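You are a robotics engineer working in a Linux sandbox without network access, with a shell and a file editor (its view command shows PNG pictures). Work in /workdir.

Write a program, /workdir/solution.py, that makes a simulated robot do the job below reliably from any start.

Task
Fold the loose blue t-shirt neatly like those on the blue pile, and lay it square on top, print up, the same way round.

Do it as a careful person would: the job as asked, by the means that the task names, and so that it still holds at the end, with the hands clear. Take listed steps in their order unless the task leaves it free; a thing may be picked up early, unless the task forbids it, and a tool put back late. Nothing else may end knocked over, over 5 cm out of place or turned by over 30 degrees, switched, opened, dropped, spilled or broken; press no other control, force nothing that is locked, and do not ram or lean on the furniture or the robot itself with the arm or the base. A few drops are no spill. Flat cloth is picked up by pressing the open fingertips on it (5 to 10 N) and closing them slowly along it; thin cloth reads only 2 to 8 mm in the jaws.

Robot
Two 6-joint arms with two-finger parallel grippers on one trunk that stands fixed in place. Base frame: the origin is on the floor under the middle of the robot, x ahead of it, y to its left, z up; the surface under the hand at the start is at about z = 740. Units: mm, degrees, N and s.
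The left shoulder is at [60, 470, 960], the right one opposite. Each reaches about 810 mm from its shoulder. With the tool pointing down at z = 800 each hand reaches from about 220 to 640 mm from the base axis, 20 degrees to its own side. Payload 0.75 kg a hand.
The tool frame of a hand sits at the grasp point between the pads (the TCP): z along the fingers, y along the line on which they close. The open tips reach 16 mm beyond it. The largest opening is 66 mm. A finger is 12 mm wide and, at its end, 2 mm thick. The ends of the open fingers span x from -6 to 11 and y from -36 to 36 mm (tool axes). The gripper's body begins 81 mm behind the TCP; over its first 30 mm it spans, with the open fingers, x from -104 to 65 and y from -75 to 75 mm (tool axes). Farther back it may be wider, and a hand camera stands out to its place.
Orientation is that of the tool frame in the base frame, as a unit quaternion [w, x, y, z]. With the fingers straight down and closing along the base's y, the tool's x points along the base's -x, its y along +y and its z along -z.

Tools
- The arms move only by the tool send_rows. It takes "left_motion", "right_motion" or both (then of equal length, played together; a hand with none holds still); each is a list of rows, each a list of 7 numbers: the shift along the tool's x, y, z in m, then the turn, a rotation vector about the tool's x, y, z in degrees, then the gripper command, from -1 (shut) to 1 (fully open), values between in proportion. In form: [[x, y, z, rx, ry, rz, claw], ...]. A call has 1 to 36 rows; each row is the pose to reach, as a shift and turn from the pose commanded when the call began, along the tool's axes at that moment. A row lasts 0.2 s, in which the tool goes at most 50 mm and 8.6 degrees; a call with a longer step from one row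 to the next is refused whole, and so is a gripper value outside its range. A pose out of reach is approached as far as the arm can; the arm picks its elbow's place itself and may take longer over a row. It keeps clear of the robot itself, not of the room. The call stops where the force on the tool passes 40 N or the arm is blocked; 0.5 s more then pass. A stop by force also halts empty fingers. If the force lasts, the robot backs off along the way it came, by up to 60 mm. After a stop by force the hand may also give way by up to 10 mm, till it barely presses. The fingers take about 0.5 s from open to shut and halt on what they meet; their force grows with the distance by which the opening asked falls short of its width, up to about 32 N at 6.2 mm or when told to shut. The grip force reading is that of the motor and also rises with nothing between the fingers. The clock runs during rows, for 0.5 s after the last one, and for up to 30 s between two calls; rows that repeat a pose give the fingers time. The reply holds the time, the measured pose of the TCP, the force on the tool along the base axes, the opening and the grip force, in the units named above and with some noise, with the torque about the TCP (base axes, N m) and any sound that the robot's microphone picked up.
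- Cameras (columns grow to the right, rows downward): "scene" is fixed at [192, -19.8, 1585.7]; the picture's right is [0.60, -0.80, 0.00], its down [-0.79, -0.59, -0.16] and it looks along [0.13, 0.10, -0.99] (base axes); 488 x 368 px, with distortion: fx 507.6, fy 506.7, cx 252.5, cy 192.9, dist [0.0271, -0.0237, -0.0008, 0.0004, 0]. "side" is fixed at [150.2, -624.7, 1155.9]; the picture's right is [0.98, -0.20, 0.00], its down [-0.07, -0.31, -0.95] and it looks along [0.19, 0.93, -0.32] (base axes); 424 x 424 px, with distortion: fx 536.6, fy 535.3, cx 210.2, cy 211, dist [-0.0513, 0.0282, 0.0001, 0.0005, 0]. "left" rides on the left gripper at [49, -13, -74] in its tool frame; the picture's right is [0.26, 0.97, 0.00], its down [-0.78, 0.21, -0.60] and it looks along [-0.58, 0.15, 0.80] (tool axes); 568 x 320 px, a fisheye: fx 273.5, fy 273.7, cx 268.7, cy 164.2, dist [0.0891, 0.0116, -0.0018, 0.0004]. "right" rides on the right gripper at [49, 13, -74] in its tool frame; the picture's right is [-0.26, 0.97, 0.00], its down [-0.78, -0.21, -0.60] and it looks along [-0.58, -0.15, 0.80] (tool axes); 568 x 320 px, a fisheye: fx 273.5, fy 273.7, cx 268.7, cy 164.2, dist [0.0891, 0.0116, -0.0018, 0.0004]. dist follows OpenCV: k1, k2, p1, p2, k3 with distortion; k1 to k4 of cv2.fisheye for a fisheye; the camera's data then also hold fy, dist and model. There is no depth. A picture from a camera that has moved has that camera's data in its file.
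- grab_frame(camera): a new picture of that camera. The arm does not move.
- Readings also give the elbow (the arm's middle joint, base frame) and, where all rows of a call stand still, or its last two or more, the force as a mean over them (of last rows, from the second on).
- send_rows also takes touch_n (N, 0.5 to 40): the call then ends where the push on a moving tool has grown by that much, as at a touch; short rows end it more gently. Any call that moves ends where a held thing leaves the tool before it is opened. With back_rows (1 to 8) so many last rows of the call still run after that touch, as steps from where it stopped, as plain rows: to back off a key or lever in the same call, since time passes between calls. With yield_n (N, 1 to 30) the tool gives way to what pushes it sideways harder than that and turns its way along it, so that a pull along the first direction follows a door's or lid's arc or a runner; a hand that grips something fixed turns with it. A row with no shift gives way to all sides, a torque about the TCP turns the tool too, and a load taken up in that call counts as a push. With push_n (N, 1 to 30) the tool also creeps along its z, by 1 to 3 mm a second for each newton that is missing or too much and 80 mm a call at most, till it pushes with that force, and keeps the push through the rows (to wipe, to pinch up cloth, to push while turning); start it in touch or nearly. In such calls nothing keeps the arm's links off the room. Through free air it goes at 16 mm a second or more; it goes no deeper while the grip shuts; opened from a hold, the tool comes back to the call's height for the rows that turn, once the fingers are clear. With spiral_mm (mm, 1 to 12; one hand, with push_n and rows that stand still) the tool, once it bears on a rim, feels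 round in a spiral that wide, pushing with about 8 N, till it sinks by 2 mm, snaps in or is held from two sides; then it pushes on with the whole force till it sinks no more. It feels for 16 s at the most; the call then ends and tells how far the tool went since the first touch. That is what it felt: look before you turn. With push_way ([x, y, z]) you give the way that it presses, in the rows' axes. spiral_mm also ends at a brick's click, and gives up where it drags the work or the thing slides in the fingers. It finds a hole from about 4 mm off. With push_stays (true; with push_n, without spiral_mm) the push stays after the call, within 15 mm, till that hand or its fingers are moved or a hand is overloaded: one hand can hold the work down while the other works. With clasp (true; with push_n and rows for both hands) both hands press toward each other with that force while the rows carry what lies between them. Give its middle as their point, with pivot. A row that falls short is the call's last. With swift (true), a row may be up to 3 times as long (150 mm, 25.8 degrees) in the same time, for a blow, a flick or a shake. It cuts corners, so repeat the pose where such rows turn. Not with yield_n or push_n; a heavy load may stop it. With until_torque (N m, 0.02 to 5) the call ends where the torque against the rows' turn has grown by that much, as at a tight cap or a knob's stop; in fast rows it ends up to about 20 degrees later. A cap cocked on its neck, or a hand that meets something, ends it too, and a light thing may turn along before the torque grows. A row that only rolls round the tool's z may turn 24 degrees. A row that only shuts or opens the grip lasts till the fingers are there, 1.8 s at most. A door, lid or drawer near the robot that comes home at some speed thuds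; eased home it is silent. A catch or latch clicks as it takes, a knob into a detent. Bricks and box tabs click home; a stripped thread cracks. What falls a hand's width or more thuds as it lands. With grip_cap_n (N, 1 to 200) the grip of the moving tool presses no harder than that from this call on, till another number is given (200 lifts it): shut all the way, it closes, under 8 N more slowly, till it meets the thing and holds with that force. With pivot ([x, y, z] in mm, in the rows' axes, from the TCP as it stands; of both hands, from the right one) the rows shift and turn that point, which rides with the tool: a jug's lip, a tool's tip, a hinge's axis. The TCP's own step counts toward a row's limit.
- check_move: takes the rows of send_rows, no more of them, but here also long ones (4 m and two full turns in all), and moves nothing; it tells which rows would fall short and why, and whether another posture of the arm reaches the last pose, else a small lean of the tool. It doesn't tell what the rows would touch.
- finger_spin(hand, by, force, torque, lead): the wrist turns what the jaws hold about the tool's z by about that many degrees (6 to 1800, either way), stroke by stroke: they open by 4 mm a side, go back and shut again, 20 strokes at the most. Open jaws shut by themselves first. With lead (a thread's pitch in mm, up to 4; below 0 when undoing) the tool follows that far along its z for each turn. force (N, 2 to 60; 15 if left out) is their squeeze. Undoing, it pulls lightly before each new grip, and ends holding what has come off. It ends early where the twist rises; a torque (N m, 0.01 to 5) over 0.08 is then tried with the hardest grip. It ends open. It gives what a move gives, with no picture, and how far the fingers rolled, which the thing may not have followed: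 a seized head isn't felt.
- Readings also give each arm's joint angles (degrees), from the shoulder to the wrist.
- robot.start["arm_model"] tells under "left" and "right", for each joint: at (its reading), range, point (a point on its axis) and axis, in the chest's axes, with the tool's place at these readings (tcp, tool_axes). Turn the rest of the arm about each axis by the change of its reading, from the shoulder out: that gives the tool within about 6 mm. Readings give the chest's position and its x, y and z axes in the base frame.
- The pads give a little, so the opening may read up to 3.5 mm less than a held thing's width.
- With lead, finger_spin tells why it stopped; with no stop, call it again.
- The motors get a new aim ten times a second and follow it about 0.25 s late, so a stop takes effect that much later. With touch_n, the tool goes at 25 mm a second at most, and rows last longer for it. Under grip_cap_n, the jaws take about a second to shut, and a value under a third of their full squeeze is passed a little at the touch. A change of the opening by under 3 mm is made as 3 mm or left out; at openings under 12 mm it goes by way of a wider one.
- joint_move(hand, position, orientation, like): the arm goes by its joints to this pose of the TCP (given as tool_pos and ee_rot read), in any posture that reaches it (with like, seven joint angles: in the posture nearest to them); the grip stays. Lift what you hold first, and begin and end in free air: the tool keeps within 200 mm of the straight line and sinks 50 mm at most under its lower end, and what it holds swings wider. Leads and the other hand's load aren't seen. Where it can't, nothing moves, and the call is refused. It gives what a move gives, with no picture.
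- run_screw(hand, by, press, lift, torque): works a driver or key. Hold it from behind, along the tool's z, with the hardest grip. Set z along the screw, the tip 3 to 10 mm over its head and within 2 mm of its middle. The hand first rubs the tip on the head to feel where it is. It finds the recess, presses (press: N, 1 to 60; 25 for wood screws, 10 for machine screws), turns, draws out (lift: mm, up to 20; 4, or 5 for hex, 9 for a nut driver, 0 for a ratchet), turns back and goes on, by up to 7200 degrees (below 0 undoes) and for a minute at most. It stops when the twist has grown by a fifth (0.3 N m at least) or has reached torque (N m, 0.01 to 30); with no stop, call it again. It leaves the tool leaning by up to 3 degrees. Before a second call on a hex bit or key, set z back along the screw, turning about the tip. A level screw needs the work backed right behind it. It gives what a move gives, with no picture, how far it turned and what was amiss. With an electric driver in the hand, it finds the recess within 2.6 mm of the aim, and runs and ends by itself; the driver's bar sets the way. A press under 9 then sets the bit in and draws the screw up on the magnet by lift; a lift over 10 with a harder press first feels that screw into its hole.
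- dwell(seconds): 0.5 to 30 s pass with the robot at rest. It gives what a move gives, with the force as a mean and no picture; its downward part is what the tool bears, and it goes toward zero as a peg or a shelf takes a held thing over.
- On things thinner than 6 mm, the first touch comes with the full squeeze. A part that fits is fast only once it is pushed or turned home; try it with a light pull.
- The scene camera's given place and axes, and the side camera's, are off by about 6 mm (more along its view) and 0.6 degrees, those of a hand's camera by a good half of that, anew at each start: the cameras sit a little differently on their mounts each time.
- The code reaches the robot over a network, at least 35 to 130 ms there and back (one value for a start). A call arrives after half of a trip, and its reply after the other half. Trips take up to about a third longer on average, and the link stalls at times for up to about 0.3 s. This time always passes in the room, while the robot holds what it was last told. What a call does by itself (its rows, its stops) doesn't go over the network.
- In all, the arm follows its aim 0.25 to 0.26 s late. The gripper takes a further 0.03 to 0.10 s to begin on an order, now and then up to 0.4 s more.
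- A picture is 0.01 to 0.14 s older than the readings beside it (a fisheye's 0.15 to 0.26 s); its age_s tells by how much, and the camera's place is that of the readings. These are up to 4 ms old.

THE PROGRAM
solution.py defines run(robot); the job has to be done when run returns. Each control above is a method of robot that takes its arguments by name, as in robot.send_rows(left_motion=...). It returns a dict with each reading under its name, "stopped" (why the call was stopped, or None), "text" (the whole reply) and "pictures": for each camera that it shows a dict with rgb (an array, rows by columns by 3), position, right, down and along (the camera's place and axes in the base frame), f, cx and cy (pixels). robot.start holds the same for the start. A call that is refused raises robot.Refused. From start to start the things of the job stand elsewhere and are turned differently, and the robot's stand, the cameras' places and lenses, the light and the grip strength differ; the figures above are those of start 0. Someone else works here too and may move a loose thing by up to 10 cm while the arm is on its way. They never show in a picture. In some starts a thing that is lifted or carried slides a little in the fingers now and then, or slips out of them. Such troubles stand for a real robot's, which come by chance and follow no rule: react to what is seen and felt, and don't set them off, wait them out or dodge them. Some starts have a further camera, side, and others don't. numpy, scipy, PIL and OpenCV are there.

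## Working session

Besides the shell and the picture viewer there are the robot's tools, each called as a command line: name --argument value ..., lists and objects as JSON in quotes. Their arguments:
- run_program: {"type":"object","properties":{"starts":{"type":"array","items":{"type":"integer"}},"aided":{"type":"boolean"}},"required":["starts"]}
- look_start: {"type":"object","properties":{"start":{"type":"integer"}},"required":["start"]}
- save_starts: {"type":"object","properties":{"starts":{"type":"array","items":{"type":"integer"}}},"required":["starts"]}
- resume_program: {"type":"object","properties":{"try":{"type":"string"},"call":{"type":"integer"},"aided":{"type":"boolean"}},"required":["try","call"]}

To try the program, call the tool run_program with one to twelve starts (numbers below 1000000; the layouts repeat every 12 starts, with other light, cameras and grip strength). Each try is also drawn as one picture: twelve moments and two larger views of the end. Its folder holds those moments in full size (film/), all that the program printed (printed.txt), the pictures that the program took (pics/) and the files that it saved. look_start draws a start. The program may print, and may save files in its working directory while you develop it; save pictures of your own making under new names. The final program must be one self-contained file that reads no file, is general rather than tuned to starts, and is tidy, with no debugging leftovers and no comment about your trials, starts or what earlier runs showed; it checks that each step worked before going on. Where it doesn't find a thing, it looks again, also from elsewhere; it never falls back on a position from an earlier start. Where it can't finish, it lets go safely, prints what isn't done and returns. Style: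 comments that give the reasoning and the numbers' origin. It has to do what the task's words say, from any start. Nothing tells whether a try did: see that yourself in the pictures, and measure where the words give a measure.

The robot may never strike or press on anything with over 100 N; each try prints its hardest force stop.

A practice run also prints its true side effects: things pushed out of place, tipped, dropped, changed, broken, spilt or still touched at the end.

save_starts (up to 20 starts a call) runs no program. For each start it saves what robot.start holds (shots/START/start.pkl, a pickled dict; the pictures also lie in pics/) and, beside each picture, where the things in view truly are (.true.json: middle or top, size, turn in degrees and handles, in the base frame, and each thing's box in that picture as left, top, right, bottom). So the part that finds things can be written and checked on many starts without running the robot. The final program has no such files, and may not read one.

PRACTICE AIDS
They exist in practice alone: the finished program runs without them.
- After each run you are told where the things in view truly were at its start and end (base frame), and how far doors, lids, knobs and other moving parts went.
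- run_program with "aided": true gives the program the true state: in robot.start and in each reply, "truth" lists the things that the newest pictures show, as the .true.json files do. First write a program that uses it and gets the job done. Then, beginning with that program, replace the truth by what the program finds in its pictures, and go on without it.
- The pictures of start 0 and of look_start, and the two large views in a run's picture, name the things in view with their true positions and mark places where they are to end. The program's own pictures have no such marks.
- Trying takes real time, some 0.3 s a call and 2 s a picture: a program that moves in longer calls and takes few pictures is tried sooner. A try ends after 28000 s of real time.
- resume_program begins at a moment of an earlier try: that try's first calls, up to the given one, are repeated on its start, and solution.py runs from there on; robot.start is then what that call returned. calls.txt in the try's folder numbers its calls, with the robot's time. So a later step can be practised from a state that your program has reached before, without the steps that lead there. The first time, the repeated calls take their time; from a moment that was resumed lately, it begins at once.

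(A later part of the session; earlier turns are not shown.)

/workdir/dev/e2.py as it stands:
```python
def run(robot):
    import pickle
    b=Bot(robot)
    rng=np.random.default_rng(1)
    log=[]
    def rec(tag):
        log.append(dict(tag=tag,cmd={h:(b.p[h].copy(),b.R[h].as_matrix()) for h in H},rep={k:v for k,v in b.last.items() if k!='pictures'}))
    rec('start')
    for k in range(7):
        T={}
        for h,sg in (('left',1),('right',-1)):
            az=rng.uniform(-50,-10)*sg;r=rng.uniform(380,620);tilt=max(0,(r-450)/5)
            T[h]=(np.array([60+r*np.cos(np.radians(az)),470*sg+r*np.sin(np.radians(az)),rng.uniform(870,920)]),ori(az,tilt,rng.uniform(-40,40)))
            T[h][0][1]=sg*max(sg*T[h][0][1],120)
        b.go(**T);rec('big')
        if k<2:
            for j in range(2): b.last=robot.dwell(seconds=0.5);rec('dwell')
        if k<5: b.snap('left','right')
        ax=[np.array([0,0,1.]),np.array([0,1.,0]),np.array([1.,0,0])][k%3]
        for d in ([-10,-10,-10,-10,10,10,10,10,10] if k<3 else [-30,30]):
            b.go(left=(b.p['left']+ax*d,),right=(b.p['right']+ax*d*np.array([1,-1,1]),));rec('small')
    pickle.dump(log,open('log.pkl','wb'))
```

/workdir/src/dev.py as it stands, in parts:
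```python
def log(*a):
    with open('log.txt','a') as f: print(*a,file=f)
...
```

run_program --starts '[13,15,42,60]' --aided true

```text
start 13: the program ran to its end; ended at 170 s after 122 calls; force stops 0; side effects: none; picture: runs/063_start13/film.png
truly, at the start (base frame, mm): blue t-shirt middle [432.0, 63.0, 742.0], its own corners (two of the hem, then the upper outer ends) [[191.0, -89.0, 742.0], [211.0, 243.0, 742.0], [562.0, 308.0, 743.0], [532.0, -195.0, 743.0]], the middle of its top edge [635.0, 51.0, 742.0], 100% lying open
truly, at the end (base frame, mm): blue t-shirt middle [360.0, 530.0, 816.0], its own corners (two of the hem, then the upper outer ends) [[476.0, 526.0, 810.0], [440.0, 423.0, 802.0], [329.0, 510.0, 807.0], [376.0, 558.0, 807.0]], the middle of its top edge [439.0, 496.0, 827.0], 27% lying open; folded blue t-shirt middle [376.0, 545.0, 792.0], turned -112.0 degrees; folded blue t-shirt middle [380.0, 533.0, 771.0], turned -115.0 degrees; folded blue t-shirt middle [376.0, 541.0, 750.0], turned -117.0 degrees

start 15: the program ran to its end; ended at 151 s after 116 calls; force stops 1, the hardest at 43 N; side effects: none; picture: runs/063_start15/film.png
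truly, at the start (base frame, mm): blue t-shirt middle [438.0, 28.0, 742.0], its own corners (two of the hem, then the upper outer ends) [[197.0, -123.0, 742.0], [218.0, 209.0, 742.0], [569.0, 273.0, 743.0], [537.0, -231.0, 743.0]], the middle of its top edge [641.0, 16.0, 742.0], 100% lying open; folded blue t-shirt middle [375.0, 505.0, 792.0], turned -114.0 degrees
truly, at the end (base frame, mm): blue t-shirt middle [419.0, 497.0, 813.0], its own corners (two of the hem, then the upper outer ends) [[481.0, 481.0, 813.0], [487.0, 413.0, 752.0], [440.0, 511.0, 810.0], [396.0, 550.0, 826.0]], the middle of its top edge [511.0, 482.0, 809.0], 27% lying open; folded blue t-shirt middle [378.0, 515.0, 792.0], turned -109.0 degrees; folded blue t-shirt middle [383.0, 501.0, 771.0], turned -113.0 degrees; folded blue t-shirt middle [379.0, 510.0, 750.0], turned -116.0 degrees
The shirt is not folded on the pile: a move was stopped: stopped in row 4 (left hand): the force on the tool passed its limit at 43 N (the readings are from after the stop); the commanded pose is now the measured one

start 42: the program ran to its end; ended at 171 s after 125 calls; force stops 0; side effects: none; picture: runs/063_start42/film.png
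truly, at the start (base frame, mm): blue t-shirt middle [444.0, -66.0, 742.0], its own corners (two of the hem, then the upper outer ends) [[216.0, -238.0, 742.0], [209.0, 95.0, 742.0], [553.0, 189.0, 743.0], [565.0, -316.0, 743.0]], the middle of its top edge [647.0, -62.0, 742.0], 100% lying open; folded blue t-shirt middle [398.0, 495.0, 792.0], turned -70.0 degrees; folded blue t-shirt middle [409.0, 496.0, 771.0], turned -69.0 degrees; folded blue t-shirt middle [402.0, 501.0, 750.0], turned -72.0 degrees
truly, at the end (base frame, mm): blue t-shirt middle [401.0, 499.0, 815.0], its own corners (two of the hem, then the upper outer ends) [[488.0, 597.0, 804.0], [531.0, 467.0, 809.0], [407.0, 500.0, 807.0], [415.0, 509.0, 816.0]], the middle of its top edge [486.0, 522.0, 808.0], 29% lying open; folded blue t-shirt middle [396.0, 499.0, 792.0], turned -68.0 degrees; folded blue t-shirt middle [409.0, 496.0, 771.0], turned -69.0 degrees; folded blue t-shirt middle [402.0, 501.0, 750.0], turned -72.0 degrees

start 60: the program ran to its end; ended at 192 s after 147 calls; force stops 1, the hardest at 43 N; side effects: none; picture: runs/063_start60/film.png
truly, at the start (base frame, mm): blue t-shirt middle [457.0, -1.0, 742.0], its own corners (two of the hem, then the upper outer ends) [[304.0, -242.0, 742.0], [180.0, 67.0, 742.0], [469.0, 276.0, 743.0], [657.0, -192.0, 743.0]], the middle of its top edge [645.0, 75.0, 742.0], 100% lying open; folded blue t-shirt middle [363.0, 419.0, 792.0], turned -88.0 degrees; folded blue t-shirt middle [376.0, 420.0, 771.0], turned -87.0 degrees; folded blue t-shirt middle [368.0, 423.0, 750.0], turned -90.0 degrees
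truly, at the end (base frame, mm): blue t-shirt middle [350.0, 421.0, 816.0], its own corners (two of the hem, then the upper outer ends) [[432.0, 516.0, 807.0], [447.0, 368.0, 808.0], [366.0, 426.0, 807.0], [318.0, 469.0, 807.0]], the middle of its top edge [458.0, 428.0, 806.0], 27% lying open; folded blue t-shirt middle [360.0, 436.0, 792.0], turned -84.0 degrees; folded blue t-shirt middle [376.0, 420.0, 771.0], turned -87.0 degrees; folded blue t-shirt middle [368.0, 423.0, 750.0], turned -90.0 degrees
```

```bash
cd /workdir; cat > sm.sh <<'E'
# short summary of runs
for r in $(ls -d runs/$1* | sort -t t -k3 -n); do echo "== $r"; grep -E "${2:-TROUBLE|STOP|MISS|^first|^strip|^crown|^over|^fold|^pile rain|^survey|^PILE pile}" $r/log.txt | cut -c1-${3:-110} | tr '\n' ';' ; echo; done
E
sh sm.sh 059; python e2.py 059 4
```

```text
ls: cannot access 'runs/059*': No such file or directory
Traceback (most recent call last):
  File "/workdir/e2.py", line 20, in <module>
    cv2.imwrite('m.png',np.vstack([np.hstack(ims[i:i+c]) for i in range(0,len(ims),c)]))
                        ~~~~~~~~~^^^^^^^^^^^^^^^^^^^^^^^^^^^^^^^^^^^^^^^^^^^^^^^^^^^^^^
ValueError: need at least one array to concatenate
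```

View /workdir/m.png

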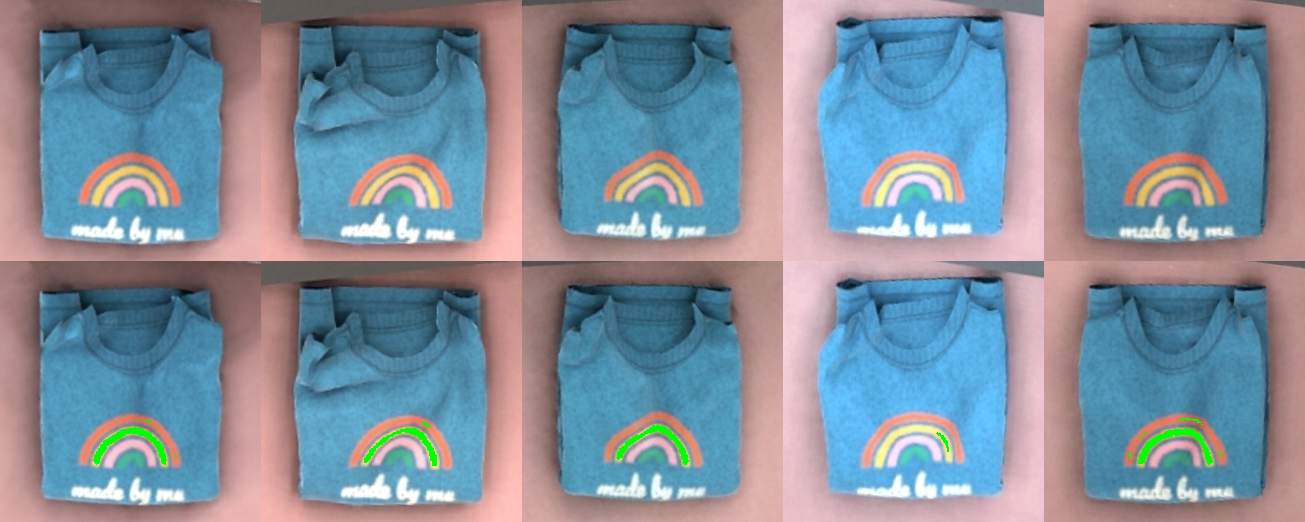

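```bash
cd /workdir && sh sm.sh 063; python e2.py 063 6 2;  tail -12 runs/063_start15/log.txt | cut -c1-330; grep -B8 STOPPED runs/063_start60/log.txt | cut -c1-400
```

```text
== runs/063_start13
first [92. 90. 93.];strip [219.  58.] -8.2 len 432.0 w [179, 178, 176, 178, 182] off 8.5;strip [208.  61.] -7.4 len 432.0 w [174, 179, 179, 180, 183] off 0.0;crown [84.  3.];PILE pile [373.0, 536.0, 792.0] -26.0;pile rainbow [97. -7.];survey [365. 535.   0.] -25.0;over [14.  8.  0.] 6 0.95 fold [41. -3.];fold [ -7. -11.];
== runs/063_start15
first [96. 94. 93.];strip [217.  31.] -4.6 len 440.0 w [187, 186, 182, 184, 186] off 5.7;strip [207.  45.] -6.0 len 440.0 w [186, 189, 187, 184, 186] off 0.0;crown [87.  2.];PILE pile [375.0, 505.0, 792.0] -24.0;pile rainbow [98. -7.];survey [369. 496.   0.] -21.5;over [29.  3.  0.] 0 0.95 fold [52. -7.];STOPPED time_s: 146.0 ; left_tool_pos: [319.2, 504.1, 820.6] ; left_ee_rot: [0.006, -0.556, 0.831, -0.014] ; l;
== runs/063_start42
first [87. 91. 88.];strip [240. -44.] 2.3 len 440.0 w [184, 187, 186, 184, 186] off 31.8;strip [207. -39.] 4.3 len 440.0 w [184, 189, 188, 184, 186] off 0.0;crown [93.  2.];PILE pile [398.0, 495.0, 792.0] 20.0;pile rainbow [101.   13.5];survey [406. 486.   0.] 22.9;over [ 4. 17.  0.] 0 0.95 fold [54.  0.];fold [ 3. -4.];
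== runs/063_start60
first [91. 91. 92.];strip [236. -86.] 11.3 len 436.0 w [185, 187, 179, 178, 180] off 21.4;strip [210. -53.] 5.9 len 438.0 w [184, 187, 184, 180, 178] off 0.0;TROUBLE corners a place to grip is out of reach;strip [210. -53.] 5.9 len 438.0 w [184, 187, 184, 180, 178] off 0.0;strip [193. -41.] 4.9 len 440.0 w [185, 186, 184, 179, 179] off 0.0;crown [107.  -3.];PILE pile [363.0, 419.0, 792.0] 2.0;pile rainbow [104.   8.];survey [359. 413.   0.] 3.2;over [ 1. 29.  0.] 8 0.95 fold [55.  3.];STOPPED time_s: 174.9 ; left_tool_pos: [333.3, 438.3, 821.7] ; left_ee_rot: [-0.006, 0.774, -0.633, 0.022] ; l;STOP in shut;fold [ -7. -10.];
063_start13 drag [-1.  9.] 4 corners [[3, -100], [24, 66], [225, -108], [225, 40]] yaw -7 hem [[214, 20], [220, -89]] neck [191. -22.] top 859
063_start42 drag [-0.  4.] 2 corners [[13, -82], [42, 94], [225, -107], [245, 77]] yaw -9 hem [[237, 56], [228, -80]] neck [207. -12.] top 846
063_start60 drag [-1. 17.] 4 corners [[6, -97], [10, 73], [199, -110], [192, 93]] yaw -1 hem [[194, 72], [194, -77]] neck [211. -18.] top 844
  miss left [-3.  1.]
shut t 126.0 | l [318. 208. 737.] e[ 6. -8. 11.] F[-0.  1. 15.] w10.2
unmoved [-0.  4.] 0.97
got [98. 82.] [ 4. 12.  0.]
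laid t 129.6 | l [450. 568. 820.] e[-3. -8. -2.] F[-8. -3.  4.] w8.5
MARK over 19
PILE over [378.0, 515.0, 792.0] -19.0
TRUTH over {'corners': [[497, 388, 755], [526, 576, 821], [364, 612, 808], [307, 434, 812]], 'top_z': 844, 'own_corners': [[481, 482, 813], [488, 413, 753], [440, 512, 810], [396, 551, 826]], 'neck': [510, 482, 809]}
over [29.  3.  0.] 0 0.95 fold [52. -7.]
  look left [ 4. -7.] 0 0.96 lag [ 1. -3. -1.] tilt 0.0 az 90.0 rise 0
  look left [ 4. -1.] 0 0.96 lag [ 2. -1.  3.] tilt 0.0 az 90.0 rise 0
STOPPED time_s: 146.0 ; left_tool_pos: [319.2, 504.1, 820.6] ; left_ee_rot: [0.006, -0.556, 0.831, -0.014] ; left_contact_force: [-3.0, 0.2, 4.7] ; left_torque: [-0.02, -0.49, -0.09] ; left_gripper_width: 53.0 ; left_grasp_force: 0.0 ; left_joint angles: [-8.3, 2.6, 0.0, 139.6, 1.9, 36.6, 57.6] ; left_elbow: [131.8, 481.0, 1257.
PILE over [360.0, 436.0, 792.0] 6.0
TRUTH over {'corners': [[310, 343, 823], [503, 338, 809], [477, 537, 800], [318, 525, 808]], 'top_z': 853, 'own_corners': [[471, 522, 788], [485, 371, 786], [421, 436, 807], [381, 486, 807]], 'neck': [494, 432, 776]}
over [ 1. 29.  0.] 8 0.95 fold [55.  3.]
  look left [29. 13.] -10 0.99 lag [ 2. -2.  2.] tilt 0.0 az 90.0 rise 0
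  look left [-0.  6.] -8 0.95 lag [-5. -4. -3.] tilt 0.0 az 90.0 rise 0
  look left [-2. -0.] -6 0.95 lag [ 1. -3.  4.] tilt 0.0 az 90.0 rise 0
down t 173.9 | l [325. 440. 795.] e[ 5. -4. 11.] F[-10.   1.  35.] w50.8
  miss left [-2.  1.]
STOPPED time_s: 174.9 ; left_tool_pos: [333.3, 438.3, 821.7] ; left_ee_rot: [-0.006, 0.774, -0.633, 0.022] ; left_contact_force: [3.1, 0.0, 2.2] ; left_mean force: [-7.04, 1.55, 31.19] ; left_torque: [-0.05, -0.22, 0.03] ; left_gripper_width: 4.5 ; left_grasp_force: 20.3 ; left_joint angles: [6.0, 3.7, 0.0, 137.6, 1.5, 36.2, 106.2] ; left_elbow: [139.0, 461.9, 1254.9] ; right_tool_pos: [300.1, -53
```

View /workdir/m.png

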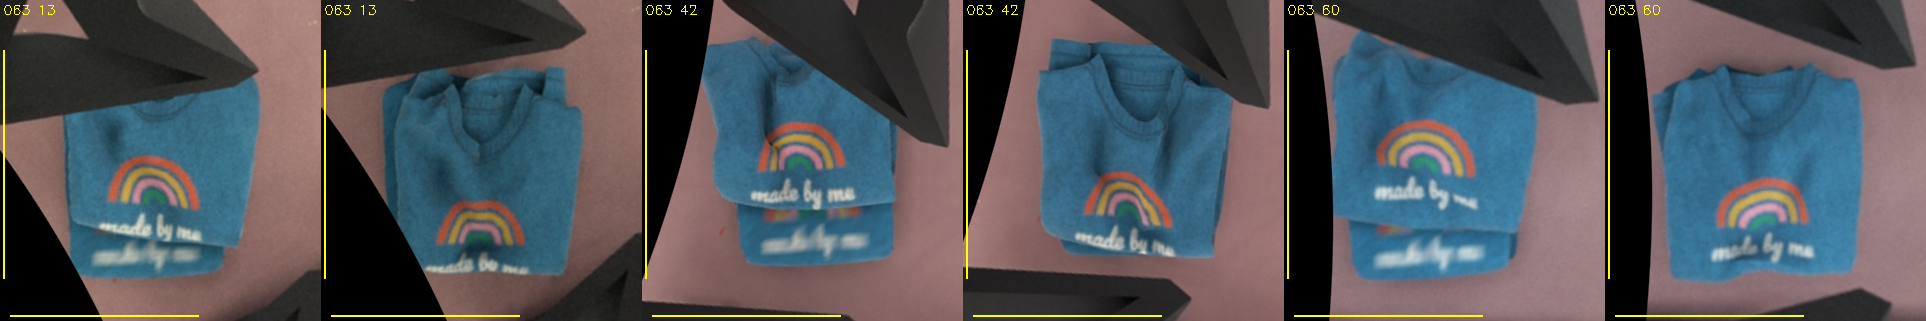

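```bash
cd /workdir && ls && wc -l src/*.py && cat src/a_base.py src/b_see.py
```

```text
an2.py
an3.py
an4.py
cv.py
dev
e2.py
ev.py
ex.sh
f1.py
geo.py
hl.py
hv.py
k1.py
lg.sh
m.png
m1.png
m2.png
mk.py
mm.py
mont.py
ms.py
nv.py
ov.py
pics
pv.py
rs.py
runs
shots
sm.sh
solution.py
src
start0
t1.py
tm.py
tv.py
tv2.py
zv.py
  204 src/a_base.py
  164 src/b_see.py
  148 src/c_grip.py
  233 src/d_fold.py
   18 src/dev.py
  153 src/e_lay.py
   36 src/f_run.py
   24 src/p1.py
    1 src/rs.py
   34 src/x1.py
    8 src/x2.py
    2 src/x3.py
   35 src/x4.py
   11 src/x5.py
    8 src/x6.py
   34 src/x7.py
 1113 total
import cv2
import numpy as np
from scipy import ndimage
from scipy.spatial.transform import Rotation as Rot

HANDS = ('left', 'right')
SIDE = {'left': 1, 'right': -1}
TABLE = 740.0
CLOTH = TABLE + 4       # top of the flat shirt: two layers of 2 mm


class Trouble(Exception):
    """A step did not work; the text says which."""


# ---------------------------------------------------------------- geometry

def unit(angle):
    return np.array([np.cos(np.radians(angle)), np.sin(np.radians(angle)), 0.0])


def bearing(v):
    return float(np.degrees(np.arctan2(v[1], v[0])))


class Frame:
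    """Axes on the table: a runs along the heading, l to the left of it."""

    def __init__(self, origin, heading):
        self.origin = np.array([origin[0], origin[1], 0.0])
        self.heading = float(heading)
        self.axes = np.array([unit(heading), unit(heading + 90), [0, 0, 1]])

    def __call__(self, a, l, z=0.0):
        return self.origin + np.stack(np.broadcast_arrays(a, l, z), -1) @ self.axes

    def local(self, points):
        return (np.asarray(points)[..., :2] - self.origin[:2]) @ self.axes[:2, :2].T

    def moved(self, a, l, turn=0.0):
        return Frame(self(a, l), self.heading + turn)

    def shifted(self, by):
        return Frame(self.origin[:2] + by[:2], self.heading)


# -------------------------------------------------------------------- arms

SHOULDER = {h: np.array([60.0, 470.0 * SIDE[h], 960.0]) for h in HANDS}
TIP = np.array([2.0, 0.0, 16.0])    # middle of the fingertips, tool axes
# Corners of the gripper's body, camera and fingers, tool axes.
HULL = np.array([(x, y, -81) for x in (-37, 25) for y in (-73, 73)]
                + [(61, y, z) for y in (-25, 25) for z in (-62, -86)] + [(-104, y, -81) for y in (-20, 20)]
                + [(x, y, -55) for x in (-25, 25) for y in (-37, 37)]
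                + [(0, y, 16) for y in (-20, 20)], float)


def posture(azimuth, tilt=0.0):
    """Fingers down, leaning by tilt toward azimuth and closing level across it."""
    return Rot.from_euler('ZY', [azimuth, 180 - tilt], degrees=True)


def tilt_of(rot):
    return np.degrees(np.arccos(np.clip(-rot.apply([0, 0, 1])[2], -1, 1)))


def in_reach(hand, tip, rot, spare=0.0):
    """The wrist lies 216 mm behind the tips, on two links of 303 mm.

    The shoulder joint ends with the upper arm 9 degrees above level; 2 more are kept.
    """
    wrist = tip - rot.apply([2, 0, 216]) - SHOULDER[hand]
    far = np.linalg.norm(wrist) + spare
    return far <= 594 and np.degrees(np.arccos(far / 606) + np.arcsin(wrist[2] / far)) >= 11


def reached(hand, tip, rot, spare):
    """The pose nearest to this one that is in reach: it leans out first, then falls short.

    At 48 degrees the hand's camera comes down to the level of the tips.
    """
    out = bearing(tip - SHOULDER[hand])
    while not in_reach(hand, tip, rot, spare if tilt_of(rot) < 40 else 0):
        if tilt_of(rot) < 48:
            rot = Rot.from_rotvec(unit(out - 90) * np.radians(0.5)) * rot
        else:
            tip = tip - unit(out)
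    return tip, rot


def level_posture(hand, tip, azimuth, least=0, spare=6):
    """Posture in which both fingertips meet the table at tip, or None if there is none."""
    for tilt in range(least, 43, 2):
        if in_reach(hand, np.r_[tip[:2], TABLE - 10], posture(azimuth, tilt), spare):
            return posture(azimuth, tilt)
    return None


def plate_gap(tip, rot):
    """Room between the hand and the robot's base plate (x < 175, z < 830)."""
    points = tip + rot.apply(HULL - TIP)
    return np.maximum(points[:, 0] - 175, points[:, 2] - 830).min()


def pose(hand, tip, rot, opening=0, spare=0):
    """The nearest pose that is in reach and keeps the 13 mm from the plate that the robot asks for."""
    for _ in range(3):
        while plate_gap(tip, rot) < 13:
            tip = tip + [1, 0, 0]
        tip, rot = reached(hand, tip, rot, spare)
    return tip, rot, opening


def claw(opening):
    return -1.0 if opening <= 0 else min(1.0, opening / 33 - 1)


class Arms:
    """Moves the fingertips through absolute poses: (place, rotation, opening in mm)."""

    def __init__(self, robot):
        self.robot = robot
        self.last = robot.start
        self.goal = {h: (self.tip(h), self.rot(h), 66) for h in HANDS}

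    def rot(self, hand):
        w, x, y, z = self.last[hand + '_ee_rot']
        return Rot.from_quat([x, y, z, w])

    def tip(self, hand):
        return np.array(self.last[hand + '_tool_pos']) + self.rot(hand).apply(TIP)

    def lag(self, hand):
        """How far the soft arm rests from its command."""
        return self.tip(hand) - self.goal[hand][0]

    def width(self, hand):
        return self.last[hand + '_gripper_width']

    def press(self, hand):
        return self.last[hand + '_contact_force'][2]

    def picture(self, camera):
        reply = self.robot.grab_frame(camera=camera)
        dev_picture(reply)  #DEV
        return reply['pictures'][camera]

    def nudge(self, hand, by=(0, 0, 0), opening=None):
        tip, rot, old = self.goal[hand]
        return tip + by, rot, old if opening is None else opening

    def play(self, paths, **options):
        """Runs the hands' lists of poses together, cut into rows of lawful length."""
        count = max(len(path) for path in paths.values())
        rows, at = {h: [] for h in paths}, {h: self.goal[h] for h in paths}
        for i in range(count):
            to = {h: path[min(i, len(path) - 1)] for h, path in paths.items()}
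            turns = {h: (to[h][1] * at[h][1].inv()).as_rotvec() for h in paths}
            # The TCP lies 16 mm off the tips, so a row's 50 mm are cut to 46.
            parts = 1 + int(max(max(np.linalg.norm(to[h][0] - at[h][0]) / 46,
                                    np.degrees(np.linalg.norm(turns[h])) / 8.4) for h in paths))
            for h in paths:
                rows[h] += [(at[h][0] + (to[h][0] - at[h][0]) * u, Rot.from_rotvec(turns[h] * u) * at[h][1], to[h][2])
                            for u in np.arange(1, parts + 1) / parts]
            at = to
        for i in range(0, len(rows[next(iter(paths))]), 36):
            self.send({h: rows[h][i:i + 36] for h in paths}, options)

    def send(self, rows, options):
        motions = {}
        for h, poses in rows.items():
            tip0, rot0, _ = self.goal[h]
            back, tcp0 = rot0.inv(), tip0 - rot0.apply(TIP)
            motions[h + '_motion'] = [[*(back.apply(tip - rot.apply(TIP) - tcp0) / 1000).tolist(),
                                       *(back * rot).as_rotvec(degrees=True).tolist(), claw(opening)]
                                      for tip, rot, opening in poses]
        self.last = self.robot.send_rows(**motions, **options)
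        for h, poses in rows.items():
            self.goal[h] = poses[-1]
        if self.last['stopped']: log('STOPPED', self.last['text'].replace('\n', ' ; ')[:900])  #DEV
        if 'out of reach' in self.last['text']: log('SHORT', [l for l in self.last['text'].split('\n') if 'out of reach' in l], {h: (p[-1][0].round(), tilt_of(p[-1][1]).round(), self.lag(h).round()) for h, p in rows.items()})  #DEV
        for h in rows:
            # After a stop, or a pose out of reach, the next call starts from where the hand is.
            if self.last['stopped'] or ('out of reach' in self.last['text'] and np.linalg.norm(self.lag(h)) > 20):
                self.goal[h] = (self.tip(h), self.rot(h), self.goal[h][2])
        if self.last['stopped']:
            raise Trouble('a move was stopped: ' + self.last['stopped'])

    def park(self, hands=HANDS):
        """High up and aside, out of the scene camera's view of the shirt."""
        self.play({h: [(np.array([300.0, 540.0 * SIDE[h], 995.0]), posture(-50 * SIDE[h]), self.goal[h][2])]
                   for h in hands})


    def clear(self):
        """Lets go of everything, lifts the hands straight off the cloth and parks them."""
        low = [h for h in HANDS if self.tip(h)[2] < 900]
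        if low:
            let_go(self, low, 44)
        self.park()


def let_go(arms, hands, opening):
    arms.play({h: [pose(h, *arms.nudge(h, (0, 0, up), opening)) for up in (0, 20, 50, 90)] for h in hands})

# ------------------------------------------------------------------ seeing

def mirrored(half):
    return np.array(half + [(a, -l) for a, l in half[::-1]], float)


# Outline of the flat shirt from the middle of its hem, as the cameras measure it: hem corner,
# armpit, the cuff's two ends, shoulder, collar, neck.
SHIRT = mirrored([(0, 166.5), (262, 166), (250, 203), (344, 253), (405, 138), (436, 68), (448, 53),
                  (437, 25), (434, 0)])
# The same with both sides folded in: hem corner, shoulder corner, collar, neck.
STRIP = mirrored([(0, 90), (420, 93), (423, 78), (439, 56), (429, 25), (428, 0)])


def project(picture, points):
    """Columns and rows of base-frame points, by OpenCV's two lens models."""
    rays = points - np.asarray(picture['position'])
    x, y, z = (rays @ np.asarray(picture[axis]) for axis in ('right', 'down', 'along'))
    k = np.asarray(picture.get('dist', [0] * 5), float)
    if picture.get('model') == 'fisheye':
        r = np.hypot(x, y) + 1e-9
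        t = np.arctan2(r, z)
        scale = t * np.polyval([k[3], k[2], k[1], k[0], 1], t * t) / r
        u, v, seen = x * scale, y * scale, t < 1.35
    else:
        x, y = x / np.maximum(z, 1), y / np.maximum(z, 1)
        r2 = x * x + y * y
        scale = np.polyval([k[4], k[1], k[0], 1], r2)
        u = x * scale + 2 * k[2] * x * y + k[3] * (r2 + 2 * x * x)
        v = y * scale + k[2] * (r2 + 2 * y * y) + 2 * k[3] * x * y
        seen = (z > 1) & (r2 < 1.2)
    return (np.where(seen, picture['cx'] + picture['f'] * u, -1e4).astype('f4'),
            np.where(seen, picture['cy'] + picture.get('fy', picture['f']) * v, -1e4).astype('f4'))


def colours(picture):
    """Red, green and blue, and the warmth: red against green, which changes little with light and shadow."""
    red, green, blue = np.moveaxis(cv2.GaussianBlur(np.ascontiguousarray(picture['rgb'], 'f4'), (0, 0), 0.9), 2, 0)
    return red, green, blue, (red - green) / (red + green + 10)


def evidence(picture):
    """+1 for blue cloth with its print, -1 for the table, 0 for the grey robot, which may hide either."""
    red, green, blue, warmth = colours(picture)
    cloth = ndimage.binary_opening(warmth < -0.11, np.ones((3, 3)))
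    # The white lettering counts too, also where it runs over an edge. Its strokes are this wide.
    stroke = 12 if picture.get('model') == 'fisheye' else 4
    letters = (warmth < 0.02) & (green > 130) & (red > 120) & ndimage.binary_dilation(cloth, iterations=stroke)
    # The fingers mirror the table, but with less than half of its pink.
    pink = np.percentile(warmth, 85).clip(0.06, 0.16)
    table = np.maximum(np.clip(4 * warmth / pink - 1.8, 0, 1), green > 170)
    # The rainbow's red and yellow are much deeper than that pink.
    paint = (red > green + 10) & ((red > 1.8 * green + 10) | (green > 1.35 * blue + 10))
    table[ndimage.binary_dilation(paint, iterations=stroke // 3)] = 0
    return np.where(ndimage.binary_fill_holes(cloth | letters), 1, -table).astype('f4')


def plan_view(picture, image, frame, z, size, step):
    """image as it lies on the level z, within size of the frame's origin; rows run along a."""
    ticks = np.arange(-size, size + step / 2, step)
    a, l = np.meshgrid(ticks, ticks, indexing='ij')
    return cv2.remap(image, *project(picture, frame(a, l, z)), cv2.INTER_LINEAR), a, l


def drawn(corners, cells):
    """The polygon with these corners (row, column) as a square image."""
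    return cv2.fillPoly(np.zeros((cells, cells), 'u1'), [np.round(corners[:, ::-1] * 16).astype('i4')], 1, cv2.LINE_8, 4)


def match(picture, outline, frame, at, size, reach, turns, step, z=TABLE + 2, focus=None, skip=0):
    """The frame, up to reach away and turned about the point at, in which outline fits best.

    Also gives the share of the evidence that agrees (1 is all). With focus, what lies within
    that distance of at counts most. skip names a side (1 is the left) that is left out.
    """
    size, reach = round(size / step) * step, round(reach / step) * step
    middle = frame.moved(*at)
    seen, a, l = plan_view(picture, evidence(picture), middle, z, size, step)
    if focus:
        seen *= np.exp(-(a * a + l * l) / (2 * focus ** 2)).astype('f4')
    seen[skip * (l + at[1]) > 60] = 0
    # Without both cloth and table in view there is no edge to go by.
    if min(seen.clip(0, 1).sum(), -seen.clip(-1, 0).sum()) < 0.03 * np.abs(seen).sum() + 1:
        return frame, 0.0
    cells, best = round(2 * (size + reach) / step) + 1, None
    for turn in turns:
        shape = drawn((Frame((0, 0), turn)(*(outline - at).T)[:, :2] + size + reach) / step, cells)
        score = cv2.matchTemplate(shape.astype('f4') * 2 - 1, seen, cv2.TM_CCORR) / np.abs(seen).sum()
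        shifts = reach - np.arange(len(score)) * step
        # Along a straight edge all shifts fit alike, so the smallest is preferred.
        merit = score - 0.01 * (shifts[:, None] ** 2 + shifts ** 2) / reach ** 2 - (3e-5 * turn ** 2 if focus else 0)
        i, j = np.unravel_index(merit.argmax(), merit.shape)
        if best is None or merit[i, j] > best[0]:
            best = merit[i, j], float(score[i, j]), middle.moved(shifts[i], shifts[j], turn)
    return best[2].moved(-at[0], -at[1]), best[1]


def locate(picture, outline, frame, reach, turn=16, z=TABLE + 2, skip=0):
    """Where the shirt, with this outline, has got to from frame: first roughly, then finely."""
    middle = (outline[:, 0].max() / 2, 0)
    size, step = middle[0] + 65, 3 if reach <= 60 else 5
    frame, _ = match(picture, outline, frame, middle, size + reach / 3, reach, np.arange(-turn, turn + 1, step - 1), step, z, skip=skip)
    frame, fit = match(picture, outline, frame, middle, size, 3 * step, np.arange(-3, 3.1, 0.5), 1.5, z, skip=skip)
    log('locate', frame.origin[:2].round(), round(frame.heading, 1), round(fit, 2))  #DEV
    if fit < 0.85:
        raise Trouble('the shirt does not lie as it should')
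    return frame


def silhouette(picture, outline, frame, z=TABLE + 8):
    """The true rim, in frame's axes, of cloth that has about this outline.

    Not every scene camera sees the whole table; where it sees nothing, the outline stands in.
    Folded edges are round and stand out most about 8 mm over the table.
    """
    middle = np.array([outline[:, 0].max() / 2, 0])
    seen, _, _ = plan_view(picture, evidence(picture), frame.moved(*middle), z, 330, 1)
    expected = drawn(outline - middle + 330, len(seen)) > 0
    hidden = ndimage.binary_dilation(ndimage.binary_opening(seen == 0, np.ones((15, 15))), iterations=4)
    pieces, _ = ndimage.label(np.where(hidden, expected, seen > 0))
    piece = (pieces == np.bincount(pieces[expected & (pieces > 0)]).argmax()).astype('u1')
    rim = max(cv2.findContours(piece, cv2.RETR_EXTERNAL, cv2.CHAIN_APPROX_NONE)[0], key=len)
    return rim[:, 0, ::-1] + middle - 330


def rainbow(picture, frame, z):
    """The crown of the print's rainbow, in the axes of a folded shirt's frame: what is warm within the blue."""
    warm = (colours(picture)[3] > 0.06) & (evidence(picture) > 0)
    seen, a, l = plan_view(picture, warm.astype('f4'), frame.moved(115, 0), z, 130, 1)
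    # The arcs, 7 mm apart, are joined; the whole rainbow is 100 mm wide and 50 mm high.
    pieces, _ = ndimage.label(ndimage.binary_dilation(seen > 0.5, iterations=5))
    sizes = np.bincount(pieces[seen > 0.5], minlength=1)
    if sizes.max() < 400:
        raise Trouble('the print does not show')
    arcs = (pieces == sizes.argmax()) & (seen > 0.5)
    crown = np.percentile(a[arcs], 99)
    return np.array([crown + 115, np.percentile(l[arcs & (a > crown - 35)], (2, 98)).mean()])


def edge_beyond(picture, frame, span, lanes, z=TABLE + 8):
    """Where, within span, the cloth ends along each lane l. Lanes in which an arm hides that are left out."""
    steps = np.arange(*span)
    seen = cv2.remap(evidence(picture), *project(picture, frame(steps, lanes[:, None], z)), cv2.INTER_LINEAR)
    # The end is the first cloth with bare table right behind it.
    table = ndimage.minimum_filter1d(seen < -0.3, 8, axis=1)
    ends = (seen[:, :-10] > 0) & (seen[:, 1:-9] <= 0) & table[:, 10:]
    clear = ends.any(axis=1)
    return lanes[clear], steps[ends.argmax(axis=1)[clear]] + 0.5


def line_through(xs, ys, ends, wish):
    """The best line's values at the two ends. Where too little shows, it is taken to lie as wished."""
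    share = (xs - ends[0]) / (ends[1] - ends[0])
    return np.linalg.lstsq(np.r_[np.c_[1 - share, share], 0.5 * np.eye(2)], np.r_[ys, 0.5 * wish], rcond=None)[0]


def side_at(rim, side, a, span=25):
    """How far the rim (in a frame's axes) lies to that side of the axis, round a."""
    near = rim[(abs(rim[:, 0] - a) < span) & (side * rim[:, 1] > 0)]
    if len(near) < span:
        raise Trouble('an edge of the shirt is missing')
    return float(np.median(side * near[:, 1]))
```

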